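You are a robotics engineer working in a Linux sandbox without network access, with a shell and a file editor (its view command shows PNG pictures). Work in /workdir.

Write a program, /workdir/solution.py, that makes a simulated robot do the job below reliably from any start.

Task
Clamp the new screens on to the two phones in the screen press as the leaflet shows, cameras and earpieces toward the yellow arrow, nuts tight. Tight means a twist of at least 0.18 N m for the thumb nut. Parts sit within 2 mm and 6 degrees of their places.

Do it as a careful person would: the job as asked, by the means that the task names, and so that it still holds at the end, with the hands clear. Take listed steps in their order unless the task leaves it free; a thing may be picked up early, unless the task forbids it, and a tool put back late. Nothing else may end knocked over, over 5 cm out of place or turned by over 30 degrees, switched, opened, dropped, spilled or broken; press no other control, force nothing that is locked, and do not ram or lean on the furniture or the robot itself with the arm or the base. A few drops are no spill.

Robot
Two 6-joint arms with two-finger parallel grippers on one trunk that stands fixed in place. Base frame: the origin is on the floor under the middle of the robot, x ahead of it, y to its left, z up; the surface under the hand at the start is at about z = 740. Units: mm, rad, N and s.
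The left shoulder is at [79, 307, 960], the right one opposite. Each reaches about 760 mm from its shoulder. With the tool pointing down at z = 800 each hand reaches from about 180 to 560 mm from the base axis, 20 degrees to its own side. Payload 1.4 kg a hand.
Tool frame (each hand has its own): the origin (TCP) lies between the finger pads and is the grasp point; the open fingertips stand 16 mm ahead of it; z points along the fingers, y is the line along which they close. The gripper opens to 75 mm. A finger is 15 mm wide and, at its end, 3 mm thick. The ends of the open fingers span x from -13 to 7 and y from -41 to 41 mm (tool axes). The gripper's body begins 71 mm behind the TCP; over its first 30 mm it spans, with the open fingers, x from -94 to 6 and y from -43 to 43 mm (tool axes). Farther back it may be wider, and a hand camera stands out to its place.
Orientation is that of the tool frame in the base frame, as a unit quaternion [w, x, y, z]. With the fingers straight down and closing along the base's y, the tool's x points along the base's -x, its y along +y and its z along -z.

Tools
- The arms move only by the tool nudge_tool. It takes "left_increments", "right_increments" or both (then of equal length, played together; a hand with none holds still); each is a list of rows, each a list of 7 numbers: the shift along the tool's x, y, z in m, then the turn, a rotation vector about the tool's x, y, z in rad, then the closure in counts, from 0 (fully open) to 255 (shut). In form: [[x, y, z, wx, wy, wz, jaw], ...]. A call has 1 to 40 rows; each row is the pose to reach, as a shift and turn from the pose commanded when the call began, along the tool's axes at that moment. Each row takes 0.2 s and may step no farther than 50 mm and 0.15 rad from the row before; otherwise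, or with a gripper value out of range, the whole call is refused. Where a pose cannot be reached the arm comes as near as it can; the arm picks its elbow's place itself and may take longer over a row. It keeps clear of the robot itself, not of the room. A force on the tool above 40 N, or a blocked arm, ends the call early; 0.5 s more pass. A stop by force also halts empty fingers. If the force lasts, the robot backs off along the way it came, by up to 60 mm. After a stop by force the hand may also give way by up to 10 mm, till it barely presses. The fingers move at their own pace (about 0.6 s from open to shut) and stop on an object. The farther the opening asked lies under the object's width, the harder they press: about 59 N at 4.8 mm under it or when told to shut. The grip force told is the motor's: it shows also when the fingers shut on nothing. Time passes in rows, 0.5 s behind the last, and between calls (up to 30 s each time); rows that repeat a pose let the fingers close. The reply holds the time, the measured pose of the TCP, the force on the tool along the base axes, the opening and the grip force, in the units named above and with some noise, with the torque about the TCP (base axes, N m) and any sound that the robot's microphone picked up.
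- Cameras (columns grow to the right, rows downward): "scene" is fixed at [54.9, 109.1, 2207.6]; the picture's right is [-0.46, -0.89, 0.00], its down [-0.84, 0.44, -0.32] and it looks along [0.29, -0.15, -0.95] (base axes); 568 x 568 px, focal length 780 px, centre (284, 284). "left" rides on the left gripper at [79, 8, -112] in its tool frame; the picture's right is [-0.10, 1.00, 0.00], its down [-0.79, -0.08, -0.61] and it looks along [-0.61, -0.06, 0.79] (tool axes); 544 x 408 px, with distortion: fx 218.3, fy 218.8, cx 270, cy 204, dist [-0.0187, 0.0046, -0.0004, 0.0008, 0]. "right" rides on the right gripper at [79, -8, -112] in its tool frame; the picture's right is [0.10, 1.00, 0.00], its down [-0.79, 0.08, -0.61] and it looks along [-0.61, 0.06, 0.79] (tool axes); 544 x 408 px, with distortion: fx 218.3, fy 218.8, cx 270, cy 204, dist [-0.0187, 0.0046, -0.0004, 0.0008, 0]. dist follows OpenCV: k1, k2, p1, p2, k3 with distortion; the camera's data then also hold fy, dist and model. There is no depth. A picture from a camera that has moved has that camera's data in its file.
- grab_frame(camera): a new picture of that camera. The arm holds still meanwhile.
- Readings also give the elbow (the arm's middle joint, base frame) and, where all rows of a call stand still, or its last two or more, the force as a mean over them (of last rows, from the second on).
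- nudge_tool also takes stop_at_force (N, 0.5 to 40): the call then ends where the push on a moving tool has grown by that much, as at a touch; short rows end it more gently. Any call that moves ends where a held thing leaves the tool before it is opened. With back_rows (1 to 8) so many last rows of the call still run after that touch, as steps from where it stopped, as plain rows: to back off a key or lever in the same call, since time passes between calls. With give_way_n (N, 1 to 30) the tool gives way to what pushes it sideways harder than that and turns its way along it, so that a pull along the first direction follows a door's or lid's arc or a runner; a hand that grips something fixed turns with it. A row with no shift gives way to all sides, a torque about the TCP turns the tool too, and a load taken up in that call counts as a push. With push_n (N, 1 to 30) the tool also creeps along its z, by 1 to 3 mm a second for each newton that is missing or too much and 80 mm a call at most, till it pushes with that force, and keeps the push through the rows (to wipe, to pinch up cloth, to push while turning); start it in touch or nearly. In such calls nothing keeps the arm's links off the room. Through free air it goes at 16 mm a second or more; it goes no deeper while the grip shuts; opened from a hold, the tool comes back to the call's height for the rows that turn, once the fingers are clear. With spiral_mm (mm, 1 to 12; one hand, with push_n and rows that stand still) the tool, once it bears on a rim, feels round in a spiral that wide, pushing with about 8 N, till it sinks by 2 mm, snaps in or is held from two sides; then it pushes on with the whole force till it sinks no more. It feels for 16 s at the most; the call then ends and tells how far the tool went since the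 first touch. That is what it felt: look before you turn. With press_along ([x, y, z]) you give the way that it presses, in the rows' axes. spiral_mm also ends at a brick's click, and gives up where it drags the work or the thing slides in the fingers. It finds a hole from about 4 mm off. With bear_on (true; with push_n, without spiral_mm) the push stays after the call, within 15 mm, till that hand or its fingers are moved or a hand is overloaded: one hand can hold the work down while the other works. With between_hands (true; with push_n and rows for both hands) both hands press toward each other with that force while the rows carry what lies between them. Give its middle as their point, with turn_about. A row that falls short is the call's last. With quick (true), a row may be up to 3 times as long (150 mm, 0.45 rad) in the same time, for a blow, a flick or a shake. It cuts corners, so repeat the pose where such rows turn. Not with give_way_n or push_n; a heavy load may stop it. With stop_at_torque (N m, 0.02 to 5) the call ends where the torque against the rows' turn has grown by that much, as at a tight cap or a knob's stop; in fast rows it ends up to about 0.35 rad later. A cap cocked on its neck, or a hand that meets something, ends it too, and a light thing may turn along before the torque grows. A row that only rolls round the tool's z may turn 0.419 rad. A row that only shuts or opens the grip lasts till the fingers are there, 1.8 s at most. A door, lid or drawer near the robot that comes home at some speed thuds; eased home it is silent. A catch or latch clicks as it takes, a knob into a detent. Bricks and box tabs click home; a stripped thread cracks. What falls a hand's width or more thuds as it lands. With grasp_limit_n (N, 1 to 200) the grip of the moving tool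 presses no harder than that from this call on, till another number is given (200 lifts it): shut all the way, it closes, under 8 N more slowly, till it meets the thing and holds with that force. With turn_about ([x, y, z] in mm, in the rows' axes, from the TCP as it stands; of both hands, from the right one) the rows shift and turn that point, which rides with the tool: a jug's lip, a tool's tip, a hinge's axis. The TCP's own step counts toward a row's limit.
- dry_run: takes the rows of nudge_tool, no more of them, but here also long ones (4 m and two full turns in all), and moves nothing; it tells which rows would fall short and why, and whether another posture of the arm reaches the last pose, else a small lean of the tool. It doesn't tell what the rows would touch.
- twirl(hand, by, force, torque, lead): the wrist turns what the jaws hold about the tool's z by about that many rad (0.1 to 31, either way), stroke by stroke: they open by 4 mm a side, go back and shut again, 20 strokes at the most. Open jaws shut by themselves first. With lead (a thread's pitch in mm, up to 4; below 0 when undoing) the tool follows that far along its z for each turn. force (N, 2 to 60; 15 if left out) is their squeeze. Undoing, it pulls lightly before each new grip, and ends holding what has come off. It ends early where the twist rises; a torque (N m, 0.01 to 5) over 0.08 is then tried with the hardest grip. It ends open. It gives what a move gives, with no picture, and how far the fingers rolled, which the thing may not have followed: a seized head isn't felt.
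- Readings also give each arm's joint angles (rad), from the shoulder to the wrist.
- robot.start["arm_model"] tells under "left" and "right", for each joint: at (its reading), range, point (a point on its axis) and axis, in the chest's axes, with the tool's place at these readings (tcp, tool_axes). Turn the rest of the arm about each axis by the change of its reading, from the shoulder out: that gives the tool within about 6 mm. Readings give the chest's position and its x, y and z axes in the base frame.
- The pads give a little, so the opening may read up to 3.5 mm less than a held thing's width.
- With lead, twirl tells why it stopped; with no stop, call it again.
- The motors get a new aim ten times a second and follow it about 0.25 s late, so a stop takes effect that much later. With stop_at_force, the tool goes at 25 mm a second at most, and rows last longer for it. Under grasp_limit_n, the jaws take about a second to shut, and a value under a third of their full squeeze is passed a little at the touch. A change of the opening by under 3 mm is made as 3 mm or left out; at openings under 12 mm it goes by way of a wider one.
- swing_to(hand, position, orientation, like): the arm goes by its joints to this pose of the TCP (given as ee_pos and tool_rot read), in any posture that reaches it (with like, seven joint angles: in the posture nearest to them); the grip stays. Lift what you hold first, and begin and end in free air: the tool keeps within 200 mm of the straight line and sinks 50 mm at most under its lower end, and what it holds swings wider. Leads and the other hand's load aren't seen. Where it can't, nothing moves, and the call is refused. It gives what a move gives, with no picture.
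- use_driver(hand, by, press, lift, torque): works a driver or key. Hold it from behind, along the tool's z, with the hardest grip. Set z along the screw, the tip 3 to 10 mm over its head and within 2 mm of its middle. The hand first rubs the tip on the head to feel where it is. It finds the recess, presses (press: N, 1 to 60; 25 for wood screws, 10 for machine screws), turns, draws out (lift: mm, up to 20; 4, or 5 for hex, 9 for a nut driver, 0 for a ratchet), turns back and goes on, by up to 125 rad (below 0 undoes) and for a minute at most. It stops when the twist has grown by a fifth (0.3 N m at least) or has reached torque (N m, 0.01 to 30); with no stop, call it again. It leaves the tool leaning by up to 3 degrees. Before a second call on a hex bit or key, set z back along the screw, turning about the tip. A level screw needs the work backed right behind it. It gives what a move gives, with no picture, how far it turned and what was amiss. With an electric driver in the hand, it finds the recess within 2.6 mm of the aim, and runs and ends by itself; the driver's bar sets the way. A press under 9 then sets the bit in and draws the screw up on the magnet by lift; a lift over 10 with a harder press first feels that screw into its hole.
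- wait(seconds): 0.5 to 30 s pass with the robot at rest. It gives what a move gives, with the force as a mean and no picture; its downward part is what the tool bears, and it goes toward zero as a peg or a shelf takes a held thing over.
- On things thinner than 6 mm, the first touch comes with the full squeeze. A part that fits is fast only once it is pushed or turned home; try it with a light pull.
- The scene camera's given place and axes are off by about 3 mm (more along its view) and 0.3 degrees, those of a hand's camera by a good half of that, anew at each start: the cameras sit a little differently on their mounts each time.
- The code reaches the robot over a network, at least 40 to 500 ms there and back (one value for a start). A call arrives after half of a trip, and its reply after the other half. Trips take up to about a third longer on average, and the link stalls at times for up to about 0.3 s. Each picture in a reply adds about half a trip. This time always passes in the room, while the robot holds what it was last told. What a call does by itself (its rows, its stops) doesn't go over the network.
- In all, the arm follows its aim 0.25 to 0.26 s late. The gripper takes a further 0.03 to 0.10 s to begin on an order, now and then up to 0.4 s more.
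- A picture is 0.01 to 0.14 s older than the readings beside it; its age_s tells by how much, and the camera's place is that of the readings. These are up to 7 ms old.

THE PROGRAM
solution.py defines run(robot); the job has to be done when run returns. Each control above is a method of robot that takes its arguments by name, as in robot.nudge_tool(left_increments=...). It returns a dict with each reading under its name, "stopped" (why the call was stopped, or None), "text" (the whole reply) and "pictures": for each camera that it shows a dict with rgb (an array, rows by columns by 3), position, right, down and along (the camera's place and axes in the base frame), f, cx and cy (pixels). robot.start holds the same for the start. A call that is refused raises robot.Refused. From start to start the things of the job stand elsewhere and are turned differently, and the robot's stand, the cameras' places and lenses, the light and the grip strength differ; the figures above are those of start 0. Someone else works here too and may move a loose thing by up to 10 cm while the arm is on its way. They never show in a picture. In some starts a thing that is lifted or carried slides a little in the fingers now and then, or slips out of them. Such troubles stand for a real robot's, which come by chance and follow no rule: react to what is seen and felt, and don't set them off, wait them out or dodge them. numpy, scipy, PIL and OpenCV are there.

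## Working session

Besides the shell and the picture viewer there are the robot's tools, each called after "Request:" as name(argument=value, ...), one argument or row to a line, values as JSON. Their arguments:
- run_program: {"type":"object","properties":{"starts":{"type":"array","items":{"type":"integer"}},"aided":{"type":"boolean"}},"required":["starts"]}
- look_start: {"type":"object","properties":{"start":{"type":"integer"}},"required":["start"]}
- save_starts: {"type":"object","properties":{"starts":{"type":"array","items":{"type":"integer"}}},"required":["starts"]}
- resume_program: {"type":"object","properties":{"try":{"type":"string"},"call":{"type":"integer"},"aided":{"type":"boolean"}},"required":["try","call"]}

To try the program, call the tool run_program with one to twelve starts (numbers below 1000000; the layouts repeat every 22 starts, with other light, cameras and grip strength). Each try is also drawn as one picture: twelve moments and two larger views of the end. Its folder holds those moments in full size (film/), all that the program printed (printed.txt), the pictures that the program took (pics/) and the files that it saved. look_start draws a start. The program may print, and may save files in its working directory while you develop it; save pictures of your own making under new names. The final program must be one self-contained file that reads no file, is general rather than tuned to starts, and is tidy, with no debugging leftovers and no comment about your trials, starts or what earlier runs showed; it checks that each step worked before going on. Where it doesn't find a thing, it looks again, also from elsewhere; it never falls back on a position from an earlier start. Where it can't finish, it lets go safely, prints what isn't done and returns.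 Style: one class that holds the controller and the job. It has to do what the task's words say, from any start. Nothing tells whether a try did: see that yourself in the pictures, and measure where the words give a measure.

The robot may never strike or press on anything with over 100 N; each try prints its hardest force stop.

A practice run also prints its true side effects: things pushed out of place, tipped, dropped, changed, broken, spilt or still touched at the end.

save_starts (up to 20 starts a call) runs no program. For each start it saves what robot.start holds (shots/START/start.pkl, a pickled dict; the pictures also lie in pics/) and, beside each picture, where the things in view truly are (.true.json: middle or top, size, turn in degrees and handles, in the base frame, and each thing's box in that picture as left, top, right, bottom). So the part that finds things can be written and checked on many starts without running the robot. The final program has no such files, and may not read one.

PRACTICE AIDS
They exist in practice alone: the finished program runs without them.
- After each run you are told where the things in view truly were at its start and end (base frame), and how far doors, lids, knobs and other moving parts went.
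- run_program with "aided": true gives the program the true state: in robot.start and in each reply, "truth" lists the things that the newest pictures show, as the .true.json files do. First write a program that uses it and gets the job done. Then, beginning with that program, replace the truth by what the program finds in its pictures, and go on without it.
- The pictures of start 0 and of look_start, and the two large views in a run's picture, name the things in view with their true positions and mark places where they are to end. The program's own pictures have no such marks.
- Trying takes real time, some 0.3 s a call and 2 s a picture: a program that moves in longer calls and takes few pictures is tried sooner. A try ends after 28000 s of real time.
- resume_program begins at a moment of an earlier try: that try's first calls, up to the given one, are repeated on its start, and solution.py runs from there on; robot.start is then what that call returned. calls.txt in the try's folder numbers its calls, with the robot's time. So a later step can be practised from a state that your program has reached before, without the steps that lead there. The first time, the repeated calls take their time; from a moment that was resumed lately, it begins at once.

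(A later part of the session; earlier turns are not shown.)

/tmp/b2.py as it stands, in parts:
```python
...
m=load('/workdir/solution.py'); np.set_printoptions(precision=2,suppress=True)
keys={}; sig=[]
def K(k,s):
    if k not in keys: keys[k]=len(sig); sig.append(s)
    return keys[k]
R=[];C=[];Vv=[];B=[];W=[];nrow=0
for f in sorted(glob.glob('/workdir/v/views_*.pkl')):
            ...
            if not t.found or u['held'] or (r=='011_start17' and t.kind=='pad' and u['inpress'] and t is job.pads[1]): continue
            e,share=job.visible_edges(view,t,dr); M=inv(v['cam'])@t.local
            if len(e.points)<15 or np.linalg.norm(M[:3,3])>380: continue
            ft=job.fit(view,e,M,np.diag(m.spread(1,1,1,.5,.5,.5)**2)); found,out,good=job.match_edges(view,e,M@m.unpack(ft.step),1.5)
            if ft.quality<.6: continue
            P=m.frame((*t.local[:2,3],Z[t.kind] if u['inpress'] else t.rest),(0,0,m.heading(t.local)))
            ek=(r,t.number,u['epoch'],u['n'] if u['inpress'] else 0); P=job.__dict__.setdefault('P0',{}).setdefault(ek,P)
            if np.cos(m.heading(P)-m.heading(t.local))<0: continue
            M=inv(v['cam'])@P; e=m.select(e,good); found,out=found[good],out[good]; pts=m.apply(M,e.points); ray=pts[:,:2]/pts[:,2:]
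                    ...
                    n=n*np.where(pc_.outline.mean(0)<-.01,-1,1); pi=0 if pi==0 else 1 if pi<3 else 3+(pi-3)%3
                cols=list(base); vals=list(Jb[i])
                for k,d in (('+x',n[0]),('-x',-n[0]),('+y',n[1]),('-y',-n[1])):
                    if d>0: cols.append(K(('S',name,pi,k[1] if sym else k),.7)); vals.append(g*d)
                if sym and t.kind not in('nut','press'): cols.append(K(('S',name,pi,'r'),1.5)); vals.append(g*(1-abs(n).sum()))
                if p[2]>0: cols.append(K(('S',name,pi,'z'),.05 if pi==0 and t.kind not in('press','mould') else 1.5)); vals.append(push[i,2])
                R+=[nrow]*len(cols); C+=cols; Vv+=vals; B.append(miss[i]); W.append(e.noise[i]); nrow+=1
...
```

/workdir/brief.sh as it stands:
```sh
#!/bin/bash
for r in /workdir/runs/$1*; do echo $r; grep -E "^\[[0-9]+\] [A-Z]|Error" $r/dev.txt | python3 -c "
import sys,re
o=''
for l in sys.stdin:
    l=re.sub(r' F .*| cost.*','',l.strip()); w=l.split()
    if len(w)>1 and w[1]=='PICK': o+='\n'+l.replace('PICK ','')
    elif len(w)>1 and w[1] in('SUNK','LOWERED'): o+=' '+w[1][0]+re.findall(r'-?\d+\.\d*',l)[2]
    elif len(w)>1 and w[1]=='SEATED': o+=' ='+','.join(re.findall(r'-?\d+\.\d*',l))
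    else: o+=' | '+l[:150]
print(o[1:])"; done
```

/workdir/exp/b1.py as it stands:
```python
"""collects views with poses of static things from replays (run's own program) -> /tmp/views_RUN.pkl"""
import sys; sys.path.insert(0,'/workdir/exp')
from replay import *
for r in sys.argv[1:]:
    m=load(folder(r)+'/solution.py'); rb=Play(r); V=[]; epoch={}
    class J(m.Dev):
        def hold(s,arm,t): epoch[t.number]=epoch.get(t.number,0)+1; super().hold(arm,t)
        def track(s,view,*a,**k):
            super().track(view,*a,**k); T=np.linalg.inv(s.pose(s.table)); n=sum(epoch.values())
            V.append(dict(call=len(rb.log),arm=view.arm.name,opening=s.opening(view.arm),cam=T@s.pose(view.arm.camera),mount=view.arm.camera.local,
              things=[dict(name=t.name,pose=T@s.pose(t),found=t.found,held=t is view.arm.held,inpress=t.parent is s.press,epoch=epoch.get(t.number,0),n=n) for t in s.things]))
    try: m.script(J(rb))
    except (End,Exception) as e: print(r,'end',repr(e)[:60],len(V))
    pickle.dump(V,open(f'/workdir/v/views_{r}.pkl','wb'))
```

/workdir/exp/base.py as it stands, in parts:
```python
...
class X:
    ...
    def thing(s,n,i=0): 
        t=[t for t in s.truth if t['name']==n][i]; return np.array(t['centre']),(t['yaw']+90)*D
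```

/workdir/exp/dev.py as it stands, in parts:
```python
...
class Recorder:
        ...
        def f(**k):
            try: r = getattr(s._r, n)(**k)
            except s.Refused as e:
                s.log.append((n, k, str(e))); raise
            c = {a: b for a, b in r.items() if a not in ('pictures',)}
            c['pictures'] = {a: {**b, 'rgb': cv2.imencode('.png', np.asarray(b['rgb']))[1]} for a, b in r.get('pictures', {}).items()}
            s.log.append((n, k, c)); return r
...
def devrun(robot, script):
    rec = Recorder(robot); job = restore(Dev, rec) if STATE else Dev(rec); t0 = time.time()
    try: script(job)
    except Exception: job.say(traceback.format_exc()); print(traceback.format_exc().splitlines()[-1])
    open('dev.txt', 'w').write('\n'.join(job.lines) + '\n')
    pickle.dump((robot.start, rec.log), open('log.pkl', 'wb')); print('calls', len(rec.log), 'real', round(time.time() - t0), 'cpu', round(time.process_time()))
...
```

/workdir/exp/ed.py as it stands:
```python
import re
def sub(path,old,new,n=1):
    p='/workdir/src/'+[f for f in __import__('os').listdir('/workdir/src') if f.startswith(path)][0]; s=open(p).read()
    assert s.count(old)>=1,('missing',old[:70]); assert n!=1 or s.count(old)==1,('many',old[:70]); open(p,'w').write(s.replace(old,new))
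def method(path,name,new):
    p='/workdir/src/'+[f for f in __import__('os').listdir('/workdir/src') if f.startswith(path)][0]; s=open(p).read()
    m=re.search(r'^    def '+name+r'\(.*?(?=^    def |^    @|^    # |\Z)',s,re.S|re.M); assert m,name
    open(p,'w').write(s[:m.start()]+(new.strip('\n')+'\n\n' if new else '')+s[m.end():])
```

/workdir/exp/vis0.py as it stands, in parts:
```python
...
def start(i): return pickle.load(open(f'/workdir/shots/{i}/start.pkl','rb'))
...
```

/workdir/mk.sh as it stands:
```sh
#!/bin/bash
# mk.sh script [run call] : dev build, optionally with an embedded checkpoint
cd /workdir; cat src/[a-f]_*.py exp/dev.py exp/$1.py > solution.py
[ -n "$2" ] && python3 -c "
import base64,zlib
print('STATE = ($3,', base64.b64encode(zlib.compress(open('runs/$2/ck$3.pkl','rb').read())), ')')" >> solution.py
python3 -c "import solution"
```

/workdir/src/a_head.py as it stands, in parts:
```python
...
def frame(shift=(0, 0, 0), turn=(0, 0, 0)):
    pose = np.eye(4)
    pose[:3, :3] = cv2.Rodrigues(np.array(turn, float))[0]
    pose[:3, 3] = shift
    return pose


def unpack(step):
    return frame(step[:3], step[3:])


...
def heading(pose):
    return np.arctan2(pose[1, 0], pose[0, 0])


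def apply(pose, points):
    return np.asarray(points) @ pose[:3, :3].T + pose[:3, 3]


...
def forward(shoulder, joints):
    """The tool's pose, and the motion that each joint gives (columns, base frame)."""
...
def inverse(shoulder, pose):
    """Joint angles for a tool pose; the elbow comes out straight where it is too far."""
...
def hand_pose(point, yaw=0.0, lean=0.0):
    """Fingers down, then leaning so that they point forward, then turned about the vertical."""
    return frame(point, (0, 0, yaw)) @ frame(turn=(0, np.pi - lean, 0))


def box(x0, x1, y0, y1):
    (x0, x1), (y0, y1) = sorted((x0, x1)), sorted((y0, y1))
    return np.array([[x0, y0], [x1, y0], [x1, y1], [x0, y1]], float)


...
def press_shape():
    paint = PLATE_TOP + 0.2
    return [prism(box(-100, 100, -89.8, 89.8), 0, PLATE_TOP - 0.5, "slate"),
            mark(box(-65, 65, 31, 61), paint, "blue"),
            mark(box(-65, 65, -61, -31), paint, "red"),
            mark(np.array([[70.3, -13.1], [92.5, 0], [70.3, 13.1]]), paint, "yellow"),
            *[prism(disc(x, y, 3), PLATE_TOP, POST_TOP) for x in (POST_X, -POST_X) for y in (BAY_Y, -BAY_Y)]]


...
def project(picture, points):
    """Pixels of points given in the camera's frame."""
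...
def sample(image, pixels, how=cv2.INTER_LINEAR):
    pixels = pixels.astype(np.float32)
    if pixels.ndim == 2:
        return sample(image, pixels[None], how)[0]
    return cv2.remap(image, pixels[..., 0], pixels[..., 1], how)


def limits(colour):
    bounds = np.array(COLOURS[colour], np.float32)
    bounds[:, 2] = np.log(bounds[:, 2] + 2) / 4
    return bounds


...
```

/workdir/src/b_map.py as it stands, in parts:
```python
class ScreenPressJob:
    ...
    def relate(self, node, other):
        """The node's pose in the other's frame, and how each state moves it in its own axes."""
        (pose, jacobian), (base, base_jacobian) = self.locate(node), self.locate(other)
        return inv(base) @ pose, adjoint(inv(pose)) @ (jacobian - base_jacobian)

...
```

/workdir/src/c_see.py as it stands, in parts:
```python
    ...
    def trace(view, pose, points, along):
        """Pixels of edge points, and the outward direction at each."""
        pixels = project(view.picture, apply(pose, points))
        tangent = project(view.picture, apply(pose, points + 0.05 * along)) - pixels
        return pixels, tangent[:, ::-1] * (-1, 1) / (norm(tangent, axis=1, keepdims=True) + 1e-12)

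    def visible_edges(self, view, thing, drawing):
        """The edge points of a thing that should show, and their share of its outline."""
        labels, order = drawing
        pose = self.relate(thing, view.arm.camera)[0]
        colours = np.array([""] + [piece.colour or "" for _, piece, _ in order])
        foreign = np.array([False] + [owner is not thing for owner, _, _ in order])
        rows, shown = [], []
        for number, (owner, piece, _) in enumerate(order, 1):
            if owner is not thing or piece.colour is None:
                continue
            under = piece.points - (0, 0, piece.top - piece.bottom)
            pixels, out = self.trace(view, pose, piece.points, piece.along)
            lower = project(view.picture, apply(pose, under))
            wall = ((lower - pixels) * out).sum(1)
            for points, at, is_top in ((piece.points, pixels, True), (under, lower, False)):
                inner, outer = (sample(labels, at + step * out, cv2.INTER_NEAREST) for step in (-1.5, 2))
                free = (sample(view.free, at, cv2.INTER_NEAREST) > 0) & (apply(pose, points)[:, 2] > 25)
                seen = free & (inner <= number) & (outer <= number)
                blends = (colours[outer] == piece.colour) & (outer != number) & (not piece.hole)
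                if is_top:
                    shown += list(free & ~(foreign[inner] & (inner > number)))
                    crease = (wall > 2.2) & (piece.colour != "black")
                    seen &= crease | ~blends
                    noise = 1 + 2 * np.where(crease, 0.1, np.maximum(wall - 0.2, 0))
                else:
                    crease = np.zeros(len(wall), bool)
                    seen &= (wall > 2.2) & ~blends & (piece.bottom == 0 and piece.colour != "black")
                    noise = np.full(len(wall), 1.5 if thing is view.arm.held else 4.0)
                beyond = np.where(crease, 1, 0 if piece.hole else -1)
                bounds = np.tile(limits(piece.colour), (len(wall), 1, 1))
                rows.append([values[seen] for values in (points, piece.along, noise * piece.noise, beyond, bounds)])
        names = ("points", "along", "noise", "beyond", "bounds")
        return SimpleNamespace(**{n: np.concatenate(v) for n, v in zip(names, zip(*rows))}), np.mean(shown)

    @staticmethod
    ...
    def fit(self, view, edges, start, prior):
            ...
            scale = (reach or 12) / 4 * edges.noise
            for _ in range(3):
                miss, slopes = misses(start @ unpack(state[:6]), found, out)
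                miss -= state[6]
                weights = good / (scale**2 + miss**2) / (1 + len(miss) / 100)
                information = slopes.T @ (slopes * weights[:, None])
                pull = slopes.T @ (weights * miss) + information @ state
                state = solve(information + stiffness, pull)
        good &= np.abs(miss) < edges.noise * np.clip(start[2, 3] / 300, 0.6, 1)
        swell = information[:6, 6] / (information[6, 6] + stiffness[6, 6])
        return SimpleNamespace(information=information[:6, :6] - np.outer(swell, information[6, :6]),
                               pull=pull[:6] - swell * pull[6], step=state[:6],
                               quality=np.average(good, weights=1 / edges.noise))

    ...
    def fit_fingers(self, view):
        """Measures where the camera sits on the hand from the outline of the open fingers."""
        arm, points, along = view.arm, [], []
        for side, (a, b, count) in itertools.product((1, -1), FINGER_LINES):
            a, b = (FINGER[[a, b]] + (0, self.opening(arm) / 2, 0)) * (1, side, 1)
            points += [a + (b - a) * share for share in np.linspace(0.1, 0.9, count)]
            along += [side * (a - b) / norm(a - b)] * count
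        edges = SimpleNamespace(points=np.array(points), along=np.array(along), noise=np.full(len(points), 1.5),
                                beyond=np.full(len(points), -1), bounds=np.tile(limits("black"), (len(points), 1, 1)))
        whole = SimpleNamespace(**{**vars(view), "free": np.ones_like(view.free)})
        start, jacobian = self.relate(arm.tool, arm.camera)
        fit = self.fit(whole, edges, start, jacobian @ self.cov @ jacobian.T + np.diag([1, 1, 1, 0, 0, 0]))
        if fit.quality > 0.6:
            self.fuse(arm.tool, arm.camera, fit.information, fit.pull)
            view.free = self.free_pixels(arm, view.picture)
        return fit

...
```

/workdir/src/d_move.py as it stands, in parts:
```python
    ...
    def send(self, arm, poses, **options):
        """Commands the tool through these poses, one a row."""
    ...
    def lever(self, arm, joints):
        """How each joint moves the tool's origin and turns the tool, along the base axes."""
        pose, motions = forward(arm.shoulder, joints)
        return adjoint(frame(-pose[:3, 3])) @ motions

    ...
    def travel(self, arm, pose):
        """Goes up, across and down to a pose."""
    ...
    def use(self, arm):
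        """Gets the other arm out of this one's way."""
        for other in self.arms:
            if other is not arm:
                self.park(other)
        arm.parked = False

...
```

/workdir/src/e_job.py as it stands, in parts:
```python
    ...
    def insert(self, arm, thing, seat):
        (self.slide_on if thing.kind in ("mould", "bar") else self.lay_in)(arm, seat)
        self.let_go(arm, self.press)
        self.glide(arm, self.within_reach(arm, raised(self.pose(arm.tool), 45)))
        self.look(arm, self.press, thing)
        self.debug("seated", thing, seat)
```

Request:
run_program(
  starts=[0,17,19],
)

```text
start 0: the program ran to its end; ended at 91 s after 57 calls; force stops 0; side effects: none; picture: runs/013_start0/film.png
truly, at the start (base frame, mm): screen press middle [492.0, -148.0, 771.0], turned -97.0 degrees; blue phone mould middle [515.0, 20.0, 751.0], turned -92.0 degrees; screenless blue phone middle [349.0, 159.0, 754.0], turned -87.0 degrees; black phone screen middle [501.0, 168.0, 752.0], turned -87.0 degrees; pressure pad middle [340.0, 21.0, 744.0], turned -85.0 degrees; pressure bar middle [278.0, -133.0, 745.0], turned 0.0 degrees; red phone mould middle [524.0, -315.0, 751.0], turned -98.0 degrees; screenless red phone middle [429.0, -431.0, 754.0], turned -102.0 degrees; white phone screen middle [578.0, -463.0, 752.0], turned -102.0 degrees; pressure pad middle [341.0, -296.0, 744.0], turned -81.0 degrees; pressure bar middle [333.0, -136.0, 745.0], turned -3.0 degrees; thumb nut middle [665.0, 45.0, 748.0], turned -115.0 degrees; thumb nut middle [646.0, -8.0, 748.0], turned -46.0 degrees; thumb nut middle [664.0, -205.0, 748.0], turned 51.0 degrees; thumb nut middle [657.0, -312.0, 748.0], turned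 178.0 degrees; return box right front ear middle [368.0, 414.0, 742.0], turned to 0.0 degrees (shut 90.0, open 0.0)
truly, at the end (base frame, mm): screen press middle [492.0, -148.0, 771.0], turned -97.0 degrees; blue phone mould middle [515.0, 20.0, 751.0], turned -92.0 degrees; screenless blue phone middle [349.0, 159.0, 754.0], turned -87.0 degrees; black phone screen middle [501.0, 168.0, 752.0], turned -87.0 degrees; pressure pad middle [340.0, 21.0, 744.0], turned -85.0 degrees; pressure bar middle [278.0, -133.0, 745.0], turned 0.0 degrees; red phone mould middle [486.0, -194.0, 765.0], turned -97.0 degrees; screenless red phone middle [429.0, -431.0, 754.0], turned -102.0 degrees; white phone screen middle [578.0, -463.0, 752.0], turned -102.0 degrees; pressure pad middle [341.0, -296.0, 744.0], turned -81.0 degrees; pressure bar middle [333.0, -136.0, 745.0], turned -3.0 degrees; thumb nut middle [665.0, 45.0, 748.0], turned -115.0 degrees; thumb nut middle [646.0, -8.0, 748.0], turned -46.0 degrees; thumb nut middle [664.0, -205.0, 748.0], turned 51.0 degrees; thumb nut middle [657.0, -312.0, 748.0], turned 178.0 degrees; brown parts mat middle [425.0, 164.0, 746.0], turned -87.0 degrees
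truly, parts that move: return box right front ear turns from 90 (shut) to 0 (open) degrees: 0 at the start, 0 to 0 on the way, 0 at the end; return box inner wall turns from 90 (shut) to 0 (open) degrees: 0 at the start, 0 to 0 on the way, 0 at the end
True
RuntimeError: the blue mould is not where it was
calls 57 real 85 cpu 8

start 17: the program ran to its end; ended at 113 s after 56 calls; force stops 0; side effects: none; picture: runs/013_start17/film.png
truly, at the start (base frame, mm): screen press middle [508.0, -99.0, 768.0], turned -96.0 degrees; blue phone mould middle [537.0, 44.0, 748.0], turned -95.0 degrees; screenless blue phone middle [411.0, 183.0, 751.0], turned -92.0 degrees; black phone screen middle [563.0, 179.0, 749.0], turned -92.0 degrees; pressure pad middle [355.0, 76.0, 741.0], turned 87.0 degrees; pressure bar middle [308.0, -87.0, 742.0], turned -9.0 degrees; red phone mould middle [541.0, -266.0, 748.0], turned -102.0 degrees; screenless red phone middle [402.0, -380.0, 751.0], turned -100.0 degrees; white phone screen middle [552.0, -405.0, 749.0], turned -100.0 degrees; pressure pad middle [355.0, -266.0, 741.0], turned -90.0 degrees; pressure bar middle [360.0, -88.0, 742.0], turned -6.0 degrees; thumb nut middle [637.0, -196.0, 745.0], turned 104.0 degrees; thumb nut middle [684.0, 7.0, 745.0], turned -67.0 degrees; thumb nut middle [674.0, 92.0, 745.0], turned 157.0 degrees; thumb nut middle [663.0, -309.0, 745.0], turned 87.0 degrees; brown parts mat middle [487.0, 181.0, 743.0], turned -92.0 degrees
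truly, at the end (base frame, mm): screen press middle [508.0, -99.0, 768.0], turned -96.0 degrees; blue phone mould middle [537.0, 44.0, 748.0], turned -95.0 degrees; screenless blue phone middle [411.0, 183.0, 751.0], turned -92.0 degrees; black phone screen middle [563.0, 179.0, 749.0], turned -92.0 degrees; pressure pad middle [355.0, 76.0, 741.0], turned 87.0 degrees; pressure bar middle [308.0, -87.0, 742.0], turned -9.0 degrees; red phone mould middle [503.0, -145.0, 762.0], turned -96.0 degrees; screenless red phone middle [402.0, -380.0, 751.0], turned -100.0 degrees; white phone screen middle [552.0, -405.0, 749.0], turned -100.0 degrees; pressure pad middle [355.0, -266.0, 741.0], turned -90.0 degrees; pressure bar middle [360.0, -88.0, 742.0], turned -6.0 degrees; thumb nut middle [637.0, -196.0, 745.0], turned 104.0 degrees; thumb nut middle [684.0, 7.0, 745.0], turned -67.0 degrees; thumb nut middle [674.0, 92.0, 745.0], turned 157.0 degrees; thumb nut middle [663.0, -309.0, 745.0], turned 87.0 degrees; brown parts mat middle [487.0, 181.0, 743.0], turned -92.0 degrees
truly, parts that move: return box right front ear turns from 90 (shut) to 0 (open) degrees: 0 at the start, 0 to 0 on the way, 0 at the end
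True
RuntimeError: the blue mould is not where it was
calls 56 real 98 cpu 7

start 19: the program ran to its end; ended at 248 s after 175 calls; force stops 0; side effects: none; picture: runs/013_start19/film.png
truly, at the start (base frame, mm): screen press middle [457.0, -84.0, 773.0], turned -93.0 degrees; blue phone mould middle [520.0, 76.0, 752.0], turned -94.0 degrees; screenless blue phone middle [379.0, 243.0, 756.0], turned -109.0 degrees; black phone screen middle [522.0, 193.0, 754.0], turned -109.0 degrees; pressure pad middle [347.0, 99.0, 745.0], turned -101.0 degrees; pressure bar middle [274.0, -46.0, 747.0], turned -3.0 degrees; red phone mould middle [480.0, -240.0, 752.0], turned -101.0 degrees; screenless red phone middle [378.0, -353.0, 756.0], turned -106.0 degrees; white phone screen middle [523.0, -396.0, 754.0], turned -106.0 degrees; pressure pad middle [278.0, -216.0, 745.0], turned -91.0 degrees; pressure bar middle [323.0, -65.0, 747.0], turned -6.0 degrees; thumb nut middle [663.0, 181.0, 750.0], turned 149.0 degrees; thumb nut middle [650.0, -17.0, 750.0], turned 61.0 degrees; thumb nut middle [593.0, -133.0, 750.0], turned -75.0 degrees; thumb nut middle [613.0, -216.0, 750.0], turned 178.0 degrees; beige parts mat middle [451.0, -375.0, 747.0], turned -106.0 degrees
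truly, at the end (base frame, mm): screen press middle [457.0, -84.0, 773.0], turned -93.0 degrees; blue phone mould middle [460.0, -38.0, 766.0], turned -93.0 degrees; screenless blue phone middle [459.0, -38.0, 767.0], turned -93.0 degrees; black phone screen middle [522.0, 193.0, 754.0], turned -109.0 degrees; pressure pad middle [347.0, 99.0, 745.0], turned -101.0 degrees; pressure bar middle [274.0, -46.0, 747.0], turned -3.0 degrees; red phone mould middle [454.0, -130.0, 766.0], turned -93.0 degrees; screenless red phone middle [454.0, -130.0, 767.0], turned -93.0 degrees; white phone screen middle [467.0, -194.0, 752.0], turned -98.0 degrees; pressure pad middle [278.0, -216.0, 745.0], turned -91.0 degrees; pressure bar middle [323.0, -65.0, 747.0], turned -6.0 degrees; thumb nut middle [663.0, 181.0, 750.0], turned 149.0 degrees; thumb nut middle [650.0, -17.0, 750.0], turned 61.0 degrees; thumb nut middle [593.0, -133.0, 750.0], turned -75.0 degrees; thumb nut middle [613.0, -216.0, 750.0], turned 178.0 degrees; beige parts mat middle [450.0, -375.0, 747.0], turned -106.0 degrees
True
RuntimeError: stopped in row 9 (right hand): the held thing left the tool; the commanded pose is now the measured one
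calls 175 real 258 cpu 16
```

```bash
cd /workdir && ./brief.sh 013; for s in 0 17; do sed -n '/PICK blue mould/,/Traceback/p' runs/013_start$s/dev.txt | cut -c1-150; done; grep -E "see|cand" runs/013_start0/dev.txt | grep -E "blue mould|blumou" | head;  python3 exp/replay.py 013_start0 57 12
```

```text
/workdir/runs/013_start0
[14] red mould right lean 5 S-3.3 L34.8 L18.5 L0.7 =0.2,0.8,0.3,-0.2,-0.1,0.1
[51] blue mould right lean 20 | [57] Traceback (most recent call last): | raise RuntimeError(f"the {thing.name} is not where it was") | RuntimeError: the blue mould is not where it was
/workdir/runs/013_start17
[14] red mould right lean 5 S-4.4 L34.8 L25.5 L0.4 =0.3,1.,0.3,-0.1,-0.1,0.1
[51] blue mould left lean 25 | [56] Traceback (most recent call last): | raise RuntimeError(f"the {thing.name} is not where it was") | RuntimeError: the blue mould is not where it was
/workdir/runs/013_start19
[14] red mould right lean 5 S-5.5 L33.7 L23.9 L0.7 =0.3,0.7,0.3,-0.2,-0.2,0.
[41] blue mould left lean 15 S0. S-4.8 L33.5 L26.4 L3.5 L0.7 =0.4,0.5,0.3,-0.1,0.1,-0.
[108] red phone right lean 5 S-3.3 L1.4 =-0.5,-0.3,0.1,0.1,0.3,-0.2
[133] blue phone left lean 10 S-2.4 L0.3 =0.,0.7,0.3,0.2,0.1,-0.1
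[164] white screen right lean 5 | [175] Traceback (most recent call last): | raise RuntimeError(self.reply["stopped"] or f"the {arm.name} arm fell short") | RuntimeError: stopped in row 9 (right hand): the held thing left the tool; the commanded pose is now the measured one
[51] PICK blue mould right lean 20 cost 16 [-3.6  0.  18.9] at [497.1  30.9 739.3]
[52]       drive r 21 want [ 424  330 -563   32 -202  313] miss [-1 -8  9  7 -1 -5] sag [ 0 -2 -4  1  0  0] band [ 3 16 14  9  7  7]
[53]       see blumou:0.68/3 pre:0.91/1 blascr:0.76/1M redmou:0.83/0 nut:0.87/0 
[54]       drive r 7 want [   4   46   95 -157   -5   -3] miss [ 1 -4  2  7  1 -5] sag [ 0  0 -5 -1  0  1] band [ 3 17 14 10  8  6]
[55]       see blumou:0.58/0 pre:0.72/0 blascr:0.76/0 
[55]    servo tool [-0.6  0.8  2.7 -0.1 -0.   0.4] 3.9
[56]       drive r 1 want [  0   0  11 -19  -2   6] miss [ 0  1  1 -2 -1  0] sag [ 0  0 -5  0  0  2] band [ 3 17 14  9  7  7]
[57]       see pre:0.76/0 
[57]   cand blue mould [499.  30.   0.] 0.90 0.76 2
[57]   cand blue mould [427.  30.   0.] 0.36 0.38 1
[57]   cand blue mould [397.  33.   0.] 0.49 0.35 1
[57]   cand blue mould [457.  30.   0.] 0.54 0.39 2
[57] Traceback (most recent call last):
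[51] PICK blue mould left lean 25 cost 21 [ 4.5 -0.  19. ] at [524.4  53.1 738.7]
[52]       drive r 21 want [-885 -977  883  176   32 -455] miss [ 4 -7  1 -2 -4  4] sag [ 0 -5  2  0  1  0] band [ 3 17 11  6  8  8]
[53]       drive l 24 want [-1063   906  -666  -640   185  -458] miss [ 2 -3 -5  3  6 -1] sag [ 0  1 -2  0 -1  1] band [ 3 14 10 12 11  7]
[54]       see blumou:0.66/3 pre:0.74/0 blascr:0.86/1M redmou:0.72/1 nut:0.89/0 
[55]       drive l 7 want [ -15   66   61 -133    5  -12] miss [  1   7 -11  11   2  -1] sag [ 0 -1  2 -3 -1  2] band [ 3 13 11 13 11  7]
[56]       see pre:0.72/1 blascr:0.56/0 redmou:0.58/1 
[56]   cand blue mould [523.  51.   0.] 0.89 0.74 0
[56]   cand blue mould [436.  57.   0.] 0.42 0.21 0
[56] Traceback (most recent call last):
[7]   cand blue mould [496.  21.   0.] 1.00 0.72 0
[7]   cand blue mould [466.  21.   0.] 1.00 0.40 2
[7]   cand blue mould [526.  21.   0.] 1.00 0.72 4
[11]       see pre:0.97/1 redmou:0.91/0 whiscr:0.95/2 blumou:0.76/0 nut:0.96/0 
[14]       see pre:0.94/2 blumou:0.89/0 pad:1.00/0 bar:0.97/0 bar:0.95/0 
[25]       see pre:0.96/1 redmou:0.90/0M blumou:0.65/0 pad:1.00/0 whiscr:0.93/0 nut:0.89/0 nut:0.83/0 [  0.8   0.3  18.4 179.4   0.3  -7. ]
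[27]       see pre:0.94/1 redmou:0.95/0 blumou:0.71/0 pad:1.00/0 whiscr:0.97/0 nut:0.88/0 nut:0.76/0 [  0.8   0.3  18.4 179.4   0.3  -7. ]
[29]       see pre:0.93/1 redmou:0.92/0 blumou:0.68/0 whiscr:0.91/0 nut:0.86/0 nut:0.85/0 [  0.8   0.3  18.4 179.4   0.3  -6.9]
[31]       see pre:0.93/0 redmou:0.94/0 blumou:0.68/0 pad:1.00/0 whiscr:0.95/0 nut:0.85/0 nut:0.87/0 [  0.8   0.3  18.4 179.4   0.3  -6.9]
[33]       see pre:0.91/0 redmou:0.94/0 blumou:0.71/0 pad:1.00/0 whiscr:0.90/0 nut:0.87/0 nut:0.86/0 [  0.8   0.3  18.4 179.4   0.3  -6.9]
True
end RuntimeError('the blue mould is not where it was')
```

View /workdir/v/a.png

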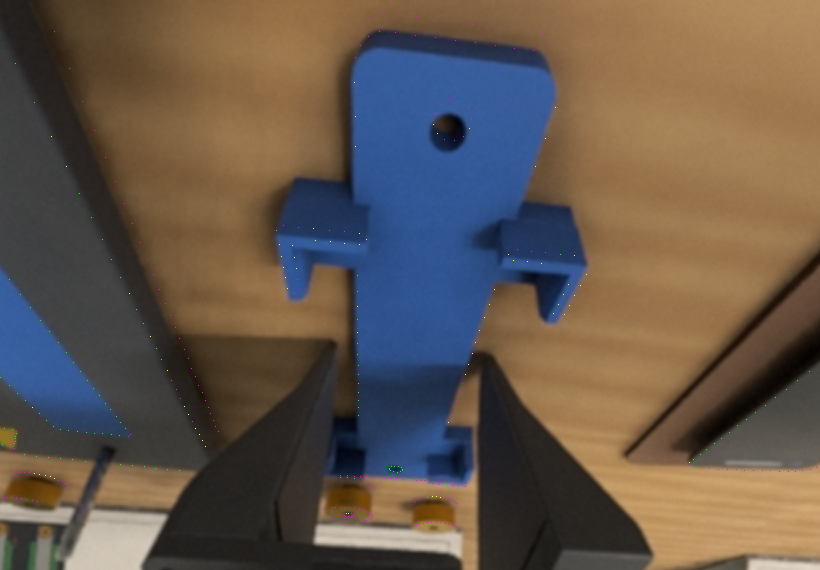

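```bash
cd /workdir && (python3 exp/b1.py 013_start17 013_start0 &  python3 exp/b1.py 013_start19; wait) >/dev/null; python3 - <<'E'
s=open('/workdir/exp/b2.py').read()
s=s.replace("            if ft.quality<.6: continue\n","""            M2=M@m.unpack(ft.step); ms=np.abs(((found-m.project(view.picture,m.apply(M2,e.points)))*out).sum(1)); zz=m.apply(M2,e.points)[:,2]
            for cat,sel in (('crease',e.beyond>0),('hole',e.beyond==0),('top',(e.beyond<0)&(e.points[:,2]>0)),('low',e.points[:,2]==0)):
                ST.setdefault((t.name,cat),[]).append([sel.sum(),(sel&~good).sum(),(sel&good&(ms>e.noise*.6)).sum()])
            if ft.quality<.6: continue
""").replace("R=[];C=[]","ST={};PP={};R=[];C=[]").replace("            if np.cos(m.heading(P)","            PP[ek]=(P,t.name,u['inpress'])\n            if np.cos(m.heading(P)")
s+='''
if '-s' in sys.argv:
    for k in sorted(ST):
        a=np.sum(ST[k],0)
        if a[0]: print(k,a[0],f'nomatch {a[1]/a[0]:.2f} far {a[2]/a[0]:.2f}')
def fin(ek): return PP[ek][0]@m.frame((x[keys[(*ek,0)]],x[keys[(*ek,1)]],0),(0,0,x[keys[(*ek,2)]]))
for name in ('red mould','blue mould'):
    O={}
    for ek,(P,n,inp) in PP.items():
        if n==name and inp and (*ek,0) in keys: O.setdefault(ek[0],[]).append((inv(fin([k for k in PP if k[0]==ek[0] and PP[k][1]=='press'][0]))@fin(ek))[:2,3])
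    print(name,[np.median(v,0) for v in O.values()])
'''
open('/workdir/exp/b2.py','w').write(s)
E
python3 exp/b2.py -s | grep -vE "'Z'|phone', [0-9]|screen', [0-9]"
```

```text
61697 2601 median res 0.1078720718747519
('bar', 0) r -0.12, x 0.13, y 0.03, z 0.01
('bar', 1) +x 0.03, +y -0.06, -x -0.15, -y -0.03, z 0.01
('mould', 0) r -0.15, x 0.17, y -0.00, z 0.13
('mould', 1) +x 0.18, +y -0.03, -x -0.30, -y -0.07, z 0.10
('mould', 4) +y -0.01, -x -0.04, -y -0.03, z 0.20
('mould', 5) +x 0.10, +y -0.02, -x -0.08, -y 0.07, z 0.12
('nut', 0) x -0.05, y -0.09, z -0.01
('nut', 1) x -0.39, y -0.14, z -0.03
('pad', 0) r -0.28, x 0.11, y -0.04, z -0.04
('press', 0) x -0.03, y -0.25, z -0.01
('press', 1) +x 0.21, +y -0.09, -x -0.03, -y 0.02, z -0.00
('press', 2) +x 0.36, +y -0.39, -x 0.02, -y 0.44, z -0.18
('press', 3) +x 0.04, +y -0.14, -x -0.09, -y 0.20, z 0.12
('bar', 'crease') 356 nomatch 0.00 far 0.00
('bar', 'hole') 252 nomatch 0.00 far 0.00
('bar', 'low') 390 nomatch 0.95 far 0.00
('bar', 'top') 511 nomatch 0.00 far 0.00
('black screen', 'top') 3341 nomatch 0.20 far 0.03
('blue mould', 'crease') 5081 nomatch 0.23 far 0.04
('blue mould', 'hole') 682 nomatch 0.03 far 0.01
('blue mould', 'low') 1616 nomatch 0.67 far 0.00
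('blue mould', 'top') 6332 nomatch 0.08 far 0.01
('blue phone', 'top') 2574 nomatch 0.18 far 0.01
('nut', 'crease') 1692 nomatch 0.24 far 0.03
('nut', 'hole') 1263 nomatch 0.16 far 0.03
('nut', 'low') 1757 nomatch 0.74 far 0.00
('nut', 'top') 1741 nomatch 0.24 far 0.04
('pad', 'crease') 974 nomatch 0.00 far 0.00
('pad', 'low') 998 nomatch 0.22 far 0.00
('pad', 'top') 2484 nomatch 0.01 far 0.01
('press', 'crease') 1176 nomatch 0.19 far 0.21
('press', 'low') 1276 nomatch 0.89 far 0.00
('press', 'top') 12779 nomatch 0.03 far 0.04
('red mould', 'crease') 4384 nomatch 0.16 far 0.04
('red mould', 'hole') 547 nomatch 0.00 far 0.01
('red mould', 'low') 1019 nomatch 0.07 far 0.00
('red mould', 'top') 7016 nomatch 0.02 far 0.04
('red phone', 'top') 5173 nomatch 0.33 far 0.00
('white screen', 'crease') 1179 nomatch 0.08 far 0.26
('white screen', 'low') 1327 nomatch 0.36 far 0.00
('white screen', 'top') 6827 nomatch 0.01 far 0.00
red mould [array([ -0.41, -46.39]), array([ -0.26, -46.56]), array([ -0.34, -45.91]), array([ -0.07, -46.46]), array([ -0.16, -46.58]), array([ -0.24, -46.88]), array([ -0.38, -46.34])]
blue mould [array([ 0.23, 45.79]), array([-0.36, 45.49]), array([-0.35, 46.47]), array([ 0.82, 45.99]), array([-0.38, 45.65])]
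```

```bash
cd /workdir && python3 - <<'E'
s=open('/workdir/exp/b2.py').read()
s=s.replace("                cols=list(base)","""                if t.kind in('press','mould','bar','pad','screen') and pi==0:
                    eye=inv(M)[:3,3]-p; ang=np.degrees(np.arctan2(eye[:2]@n,eye[2]))
                    cols=list(base)+[K(('S',name+('' if p[2]>0 else ' low'),9,f'{int(ang//15*15+7)+100:3}'),1.5)]; R+=[nrow]*len(cols); C+=cols; Vv+=list(Jb[i])+[np.hypot(g,push[i,2])]; B.append(miss[i]); W.append(e.noise[i]); nrow+=1; continue
                cols=list(base)""").replace("K(('S',name,pi,k[1] if sym else k),.7)","K(('S',name,pi,k[1] if sym else k),.01)").replace("else 1.5)); vals.append(push[i,2])","else .01)); vals.append(push[i,2])")
open('/tmp/b3.py','w').write(s)
E
python3 /tmp/b3.py | grep -E ", 9\)|^red|^blue|'Z'"
```

```text
('Z', 'mould', True) 0.01
('Z', 'phone', True) -0.37
('Z', 'screen', True) 0.00
('Z', 'pad', True) -0.04
('bar', 9)  32 0.17,  47 0.03,  62 0.04,  77 -0.03,  92 -0.02, 107 0.04, 122 0.03, 137 0.00, 152 -0.01, 167 -0.01
('bar low', 9) 107 0.03, 152 0.12, 167 0.20
('black screen', 9)  17 -0.13,  32 0.04,  47 0.08,  62 0.01,  77 -0.02,  92 -0.02, 107 -0.01, 122 -0.09, 137 -0.29, 152 -0.15, 167 -0.09
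('mould', 9)  17 -0.16,  32 0.01,  47 0.05,  62 -0.04,  77 0.01,  92 0.01, 107 0.03, 122 0.04, 137 0.04, 152 -0.03, 167 -0.03
('mould low', 9) 107 -0.03, 122 -0.02, 137 -0.03, 152 0.04, 167 0.01
('pad', 9)  32 -0.16,  47 -0.11,  62 -0.11,  77 -0.11,  92 -0.12, 107 -0.06, 122 0.01, 137 0.02, 152 0.13, 167 0.26
('pad low', 9) 107 0.07, 122 0.02, 137 -0.06, 152 -0.06
('press', 9)  32 0.01,  47 -0.17,  62 -0.23,  77 -0.21,  92 -0.06, 107 -0.15, 122 -0.99, 137 -0.02, 152 -0.64, 167 -0.26
('press low', 9) 107 -0.44, 122 -1.09, 137 -1.40, 152 -1.29, 167 -0.46
('white screen', 9)  32 -0.03,  47 -0.08,  62 -0.10,  77 -0.05,  92 -0.07, 107 0.25, 122 0.37, 137 0.31, 152 0.33, 167 0.44
('white screen low', 9) 122 -0.50, 137 -0.51, 152 -0.56, 167 -0.37
red mould [array([ -0.54, -46.33]), array([ -0.47, -46.5 ]), array([ -0.46, -45.85]), array([ -0.23, -46.39]), array([ -0.22, -46.5 ]), array([ -0.32, -46.72]), array([ -0.48, -46.27])]
blue mould [array([ 0.12, 45.85]), array([-0.53, 45.52]), array([-0.48, 46.58]), array([ 0.64, 45.93]), array([-0.51, 45.57])]
```

```bash
cd /workdir && cat > /tmp/e.py <<'E'
import sys; sys.path.insert(0,'/workdir/exp')
from ed import *
method('c','visible_edges','''
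    def visible_edges(self, view, thing, drawing):
        """The edge points of a thing that should show, and their share of its outline."""
        labels, order = drawing
        pose = self.relate(thing, view.arm.camera)[0]
        colours = np.array([""] + [piece.colour or "" for _, piece, _ in order])
        foreign = np.array([False] + [owner is not thing for owner, _, _ in order])
        bevelled, rows, shown = thing.kind in ("press", "screen"), [], []
        for number, (owner, piece, _) in enumerate(order, 1):
            if owner is not thing or piece.colour is None:
                continue
            under = piece.points - (0, 0, piece.top - piece.bottom)
            pixels, out = self.trace(view, pose, piece.points, piece.along)
            lower = project(view.picture, apply(pose, under))
            wall = ((lower - pixels) * out).sum(1)
            for points, at, is_top in ((piece.points, pixels, True), (under, lower, False)):
                inner, outer = (sample(labels, at + step * out, cv2.INTER_NEAREST) for step in (-1.5, 2))
                free = (sample(view.free, at, cv2.INTER_NEAREST) > 0) & (apply(pose, points)[:, 2] > 25)
                blends = (colours[outer] == piece.colour) & (outer != number) & (not piece.hole)
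                crease = (wall > 2.2) & is_top
                seen = free & (inner <= number) & (outer <= number) & (crease | ~blends)
                if is_top:
                    shown += list(free & ~(foreign[inner] & (inner > number)))
                    noise = np.where(crease, 2.5 if bevelled else 1.2, 1 + 2 * np.maximum(wall - 0.2, 0))
                else:
                    seen &= (wall > 2.2) & (piece.bottom == 0 and thing is view.arm.held and not bevelled)
                    noise = np.full(len(wall), 1.5)
                noise, beyond = noise * piece.noise, np.where(crease, 1, 0 if piece.hole else -1)
                trust = np.where(crease | (not is_top), 0.3, 1) / noise
                bounds = np.tile(limits(piece.colour), (len(wall), 1, 1))
                rows.append([values[seen] for values in (points, piece.along, noise, trust, beyond, bounds)])
        names = ("points", "along", "noise", "trust", "beyond", "bounds")
        return SimpleNamespace(**{n: np.concatenate(v) for n, v in zip(names, zip(*rows))}), np.mean(shown)
''')
sub('c','''edges.noise * np.clip(start[2, 3] / 300, 0.6, 1)''','''edges.noise * np.clip(start[2, 3] / 300, 0.75, 1)''')
sub('c','weights=1 / edges.noise','weights=edges.trust')
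sub('a','box(-100, 100, -89.8, 89.8)','box(-99.9, 99.9, -89.7, 89.7)')
E
python3 /tmp/e.py; ./mk.sh x1;  python3 exp/b2.py | grep -E "press|^red|^blue|'Z'|black"; python3 exp/t2.py 009 011_start15 013; sed -n '/PICK blue mould/,/PICK red phone/p' runs/013_start19/dev.txt | grep -E "servo|SUNK|drive" | sed 's/  */ /g' | cut -c1-120 | sed -n 8,60p
```

```text
('Z', 'mould', True) -0.14
('Z', 'phone', True) -0.20
('Z', 'screen', True) -0.00
('Z', 'pad', True) -0.20
('black screen', 0) r 0.20, x 0.13, y -0.06, z 0.01
('press', 0) x -0.00, y -0.18, z 0.03
('press', 1) +x 0.16, +y -0.10, -x -0.08, -y 0.00, z 0.05
('press', 2) +x 0.27, +y -0.25, -x -0.06, -y 0.24, z -0.08
('press', 3) +x -0.01, +y -0.12, -x 0.00, -y 0.09, z 0.21
red mould [array([ -0.43, -46.31]), array([ -0.33, -46.51]), array([ -0.35, -45.87]), array([ -0.1 , -46.39]), array([ -0.17, -46.52]), array([ -0.26, -46.81]), array([ -0.44, -46.27])]
blue mould [array([ 0.19, 45.78]), array([-0.4 , 45.45]), array([-0.37, 46.47]), array([ 0.89, 45.92]), array([-0.43, 45.58])]
[50] servo tool [-0.7 0.5 0.3 -0.2 -0.3 -0.1] 0.4
[53] drive l 15 want [-249 -8 -274 314 59 -271] miss [ 1 7 10 -9 -9 3] sag [-1 -2 -4 4 2 -2] band [ 3 13 8 7 4 5]
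[54] servo blue mould [-0.9 3.5 3.6 0.4 0.1 0.2] 6.4
[55] drive l 1 want [ 0 0 -13 0 -14 -5] miss [ 1 0 -4 7 4 -4] sag [-1 -2 -2 4 1 -1] band [ 3 13 7 7 5 4]
[56] servo blue mould [-0.4 0.6 -0.4 -0.3 0.5 -0.2] 1.0
[57] drive l 1 want [ 0 0 0 -3 -2 5] miss [-2 -1 3 1 3 -2] sag [-1 -2 -2 3 0 0] band [ 3 13 7 8 7 4]
[58] servo blue mould [-0.4 0.7 -0.4 -0.3 0.4 -0.1] 1.2
[59] drive l 1 want [ 0 0 0 -3 -2 0] miss [ 0 -1 1 2 3 1] sag [-1 -2 -2 3 -1 0] band [ 3 13 7 8 8 4]
[60] servo blue mould [-0.4 0.7 -0.4 -0.3 0.4 -0.1] 1.2
[61] drive l 1 want [ 0 0 0 -3 -2 0] miss [-1 -1 1 2 3 0] sag [-1 -2 -2 2 -2 0] band [ 3 13 7 9 9 4]
[62] servo blue mould [-0.4 0.7 -0.4 -0.3 0.5 -0.1] 1.3
[63] drive l 1 want [ 0 0 0 -3 -2 0] miss [ 0 -1 1 2 3 0] sag [-1 -2 -2 2 -3 0] band [ 3 13 7 10 10 4]
[64] servo blue mould [-0.4 0.7 -0.4 -0.3 0.4 -0.1] 1.3
[65] drive l 1 want [ 0 0 0 -3 -3 0] miss [ 1 1 -2 2 -9 0] sag [-1 -2 -2 1 0 0] band [ 3 13 7 11 7 4]
[66] servo blue mould [-1.2 -1.2 -0.5 -0.9 0.7 0.1] 2.2
[67] drive l 1 want [ 0 0 0 0 12 0] miss [ 0 2 -3 -1 3 -1] sag [-1 -2 -2 1 -1 0] band [ 3 13 7 11 6 4]
[68] servo blue mould [ 0.9 0. 0.1 -0.5 0.1 -0.1] 1.6
[69] drive l 1 want [ 0 0 0 3 -6 0] miss [ 1 2 -5 17 -3 1] sag [-1 -2 -2 -4 0 0] band [ 3 13 7 4 4 4]
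[70] servo blue mould [-3. 1.9 0.1 -0. 1.1 0.1] 5.0
[71] drive l 1 want [ 0 0 0 -14 4 0] miss [ 1 2 -5 6 3 -2] sag [-1 -2 -2 -6 -1 0] band [ 3 13 7 7 3 4]
[72] servo blue mould [-0.3 0.9 -0. -0.2 0.5 0. ] 1.6
[73] drive l 1 want [ 0 0 0 -3 -5 0] miss [ 0 1 1 -5 2 -1] sag [-1 -2 -2 -5 -1 0] band [ 3 13 7 5 4 4]
[74] servo blue mould [ 0.8 -0.8 0. -0.6 0.3 0.1] 1.4
[75] drive l 6 want [ 0 18 0 0 0 0] miss [ -2 -11 4 -6 0 0] sag [-1 -2 -2 -5 -1 0] band [ 3 13 7 5 4 4]
[76] SUNK blue mould [-1.4 1.3 0. 0.8 -0. -0. ] F [array([ 0.3, -0.7, 1.4]), array([ 3. , -3.3, 1.5])]
[77] drive l 2 want [ -4 -1 -15 24 14 -2] miss [ 1 -2 8 -6 -6 1] sag [-1 -1 -5 -3 0 -1] band [ 3 13 8 6 5 5]
[78] servo blue mould [-1.1 0.4 2.3 -0. 0.4 0.1] 1.9
[79] drive l 1 want [ 0 0 -6 0 3 0] miss [ 0 1 -14 4 -3 0] sag [-1 -1 -1 -3 1 -1] band [ 3 13 2 6 6 5]
[80] servo blue mould [ 1. -1.2 -3.5 -0.2 0.1 0.1] 2.2
[81] drive l 1 want [0 3 8 0 3 0] miss [ -2 -3 11 -12 3 1] sag [-1 0 -4 -3 0 -1] band [ 3 14 0 6 5 5]
[82] servo blue mould [ 1. -0.5 1.1 0. -0. 0.1] 1.7
[83] drive l 1 want [ 0 0 0 4 -4 0] miss [ 1 0 6 -2 2 -1] sag [-1 0 -4 -2 0 -1] band [ 3 14 0 7 5 5]
[84] servo blue mould [-0.4 0.4 2.5 0.2 0.2 0.1] 1.0
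[85] drive l 1 want [ 0 -5 0 -2 0 0] miss [ 0 4 -3 4 2 -1] sag [-1 -2 -4 -4 0 -1] band [ 3 16 0 8 5 5]
[86] servo blue mould [-0.7 0.2 2.4 0.2 0.2 0.1] 1.1
[87] drive l 1 want [ 0 -5 0 -2 2 0] miss [ 1 3 4 -13 -2 1] sag [-1 -2 -4 0 0 -1] band [ 3 17 0 3 6 5]
[88] servo blue mould [ 1.6 -1.5 2.6 -0.3 -0.4 0.1] 2.8
[89] drive l 1 want [ 0 -5 0 8 1 0] miss [-1 5 0 4 3 -1] sag [-1 -4 -4 -1 -1 -1] band [ 3 19 0 1 5 5]
[90] servo blue mould [-0.5 0.9 2.5 0.3 -0.1 0.1] 1.7
[91] drive l 1 want [ 0 -5 0 -4 -4 0] miss [-1 1 5 -2 -1 -2] sag [-1 -4 -4 0 0 -1] band [ 3 19 0 1 5 5]
[92] servo blue mould [-0.9 -0.1 2.2 0. 0. 0.1] 1.5
[93] drive l 1 want [ 0 -4 0 -2 6 0] miss [ 1 3 -4 4 -2 1] sag [-1 -5 -4 -2 0 -1] band [ 3 20 0 2 6 5]
[94] servo blue mould [-0.4 0.1 0.5 0.1 -0.1 0. ] 0.7
[95] drive l 6 want [ 0 17 0 0 0 0] miss [ 0 -1 6 -8 -3 0] sag [-1 -5 -4 -2 0 -1] band [ 3 20 0 2 6 5]
[96] SUNK blue mould [ 1.6 -0.4 -4.8 -0.2 0. -0.1] F [array([0.7, 0.3, 1.4]), array([ 2.2, -0.9, 0.8])]
[97] drive l 13 want [ 5 17 19 -38 -4 1] miss [ -6 5 -15 14 4 -2] sag [-1 -5 -4 -2 0 -1] band [ 3 20 0 2 6 5]
[99] drive l 13 want [ 9 60 17 -63 -17 5] miss [ -6 -37 -32 65 11 -4] sag [-1 -5 -4 -2 0 -1] band [ 3 20 0 2 6 5]
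[101] drive l 19 want [ 15 122 -221 155 -44 10] miss [ -4 19 17 -30 21 -5] sag [-1 -5 -4 -2 0 -1] band [ 3 20 0 2 6 5]
[103] drive l 13 want [ 10 23 -31 12 -33 8] miss [-3 4 -1 -3 15 -2] sag [-1 -5 -4 -2 0 -1] band [ 3 20 0 2 6 5]
[105] drive l 1 want [0 0 0 0 0 0] miss [ 1 -1 1 -1 3 -1] sag [-1 -5 -4 -2 0 -1] band [ 3 20 0 2 6 5]
[107] drive l 5 want [ -5 -103 25 42 0 -2] miss [ 0 5 -13 6 2 -1] sag [-1 -6 0 -3 0 -1] band [ 3 21 0 1 5 5]Traceback (most recent call last):
  File "/workdir/exp/t2.py", line 40, in <module>
    for f in sorted(glob.glob(f'/workdir/runs/{a}'+('*' if 'start' not in a else ''))): one(f.split('/')[-1],'-v' in sys.argv,draw)
                                                                                        ~~~^^^^^^^^^^^^^^^^^^^^^^^^^^^^^^^^^^^^^^^^
  File "/workdir/exp/t2.py", line 19, in one
    if job.opening(arm[0])>74: job.fit_fingers(v)
                               ~~~~~~~~~~~~~~~^^^
  File "/workdir/solution.py", line 618, in fit_fingers
    fit = self.fit(whole, edges, start, jacobian @ self.cov @ jacobian.T + np.diag([1, 1, 1, 0, 0, 0]))
  File "/workdir/solution.py", line 570, in fit
    quality=np.average(good, weights=edges.trust))
                                     ^^^^^^^^^^^
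AttributeError: 'types.SimpleNamespace' object has no attribute 'trust'
```

```bash
cd /workdir && cat > /tmp/e.py <<'E'
import sys; sys.path.insert(0,'/workdir/exp')
from ed import *
sub('c','''        edges = SimpleNamespace(points=np.array(points), along=np.array(along), noise=np.full(len(points), 1.5),
                                beyond=np.full(len(points), -1), bounds=np.tile(limits("black"), (len(points), 1, 1)))''','''        ones = np.ones(len(points))
        edges = SimpleNamespace(points=np.array(points), along=np.array(along), noise=1.5 * ones, trust=ones,
                                beyond=-ones, bounds=np.tile(limits("black"), (len(points), 1, 1)))''')
E
python3 /tmp/e.py; cat > exp/x3.py <<'E'
def script(job):
    rng = np.random.default_rng(0); f = lambda x: ' '.join(f'{v*1e3:5.1f}' for v in x)
    for arm, pose in ((job.arms[0], hand_pose((480, -150, 900), 0, 0.1)), (job.arms[1], hand_pose((480, -30, 880), 0, 0.35))):
        job.use(arm); job.travel(arm, pose); c0 = inverse(arm.shoulder, arm.command); way = np.array([1, 1, 1, -1, 1, 1])
        for name, prof in (('back40 r1', [40, 40, 0, 0]), ('back40 r2', [40, 40, 20, 0, 0]), ('back40 r4', [40, 40, 30, 20, 10, 0, 0]), ('back40 r8', [40, 40, 35, 30, 25, 20, 15, 10, 5, 0, 0]),
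                           ('back60 r3', [30, 60, 60, 40, 20, 0, 0]), ('degauss', [30, 30, -27, -27, 24, 24, -21, -21, 18, 18, -15, -15, 12, 12, -9, -9, 6, 6, -3, -3, 0, 0])):
            L = []
            for k in range(9):
                c = c0 + rng.uniform(-4e-3, 4e-3, 6)
                job.send(arm, [forward(arm.shoulder, c - way * p * 1e-3)[0] for p in prof]); L.append(c - arm.joints)
            L = np.array(L); print(arm.name[0], name.ljust(10), f(L.mean(0) * way), '| sd', f(L.std(0)), '| mm', np.round((L @ job.lever(arm, c0)[:3].T).std(0), 2).tolist())
def run(robot): devrun(robot, script)
E
./mk.sh x3;  python3 exp/t2.py 009 011_start15 013
```

```text
009_start11 0 5 5 5 5 4 3  | abs (-4+5j) -0.5deg z 0 res 0.5 [] missing [] 6s
009_start2 0 5 5 5 5 5 3 3  | abs (-6+4j) -0.8deg z 2 res 0.6 [] missing [] 6s
011_start15 0 5 4 5 5 5 5 5 5 5  | abs (-7-3j) 1.0deg z -8 res 0.6 [] missing [] 6s
013_start0 0 5M 5 5 5 4 4  | abs (-9+10j) -1.2deg z 1 res 0.4 [] missing [] 5s
013_start17 0 5 5 5 5 3 3  | abs (-8+10j) -1.4deg z 2 res 0.8 [] missing [] 5s
013_start19 0 5 5 5 5 4  | abs (4+3j) -0.6deg z -2 res 0.6 [] missing [] 5s
```

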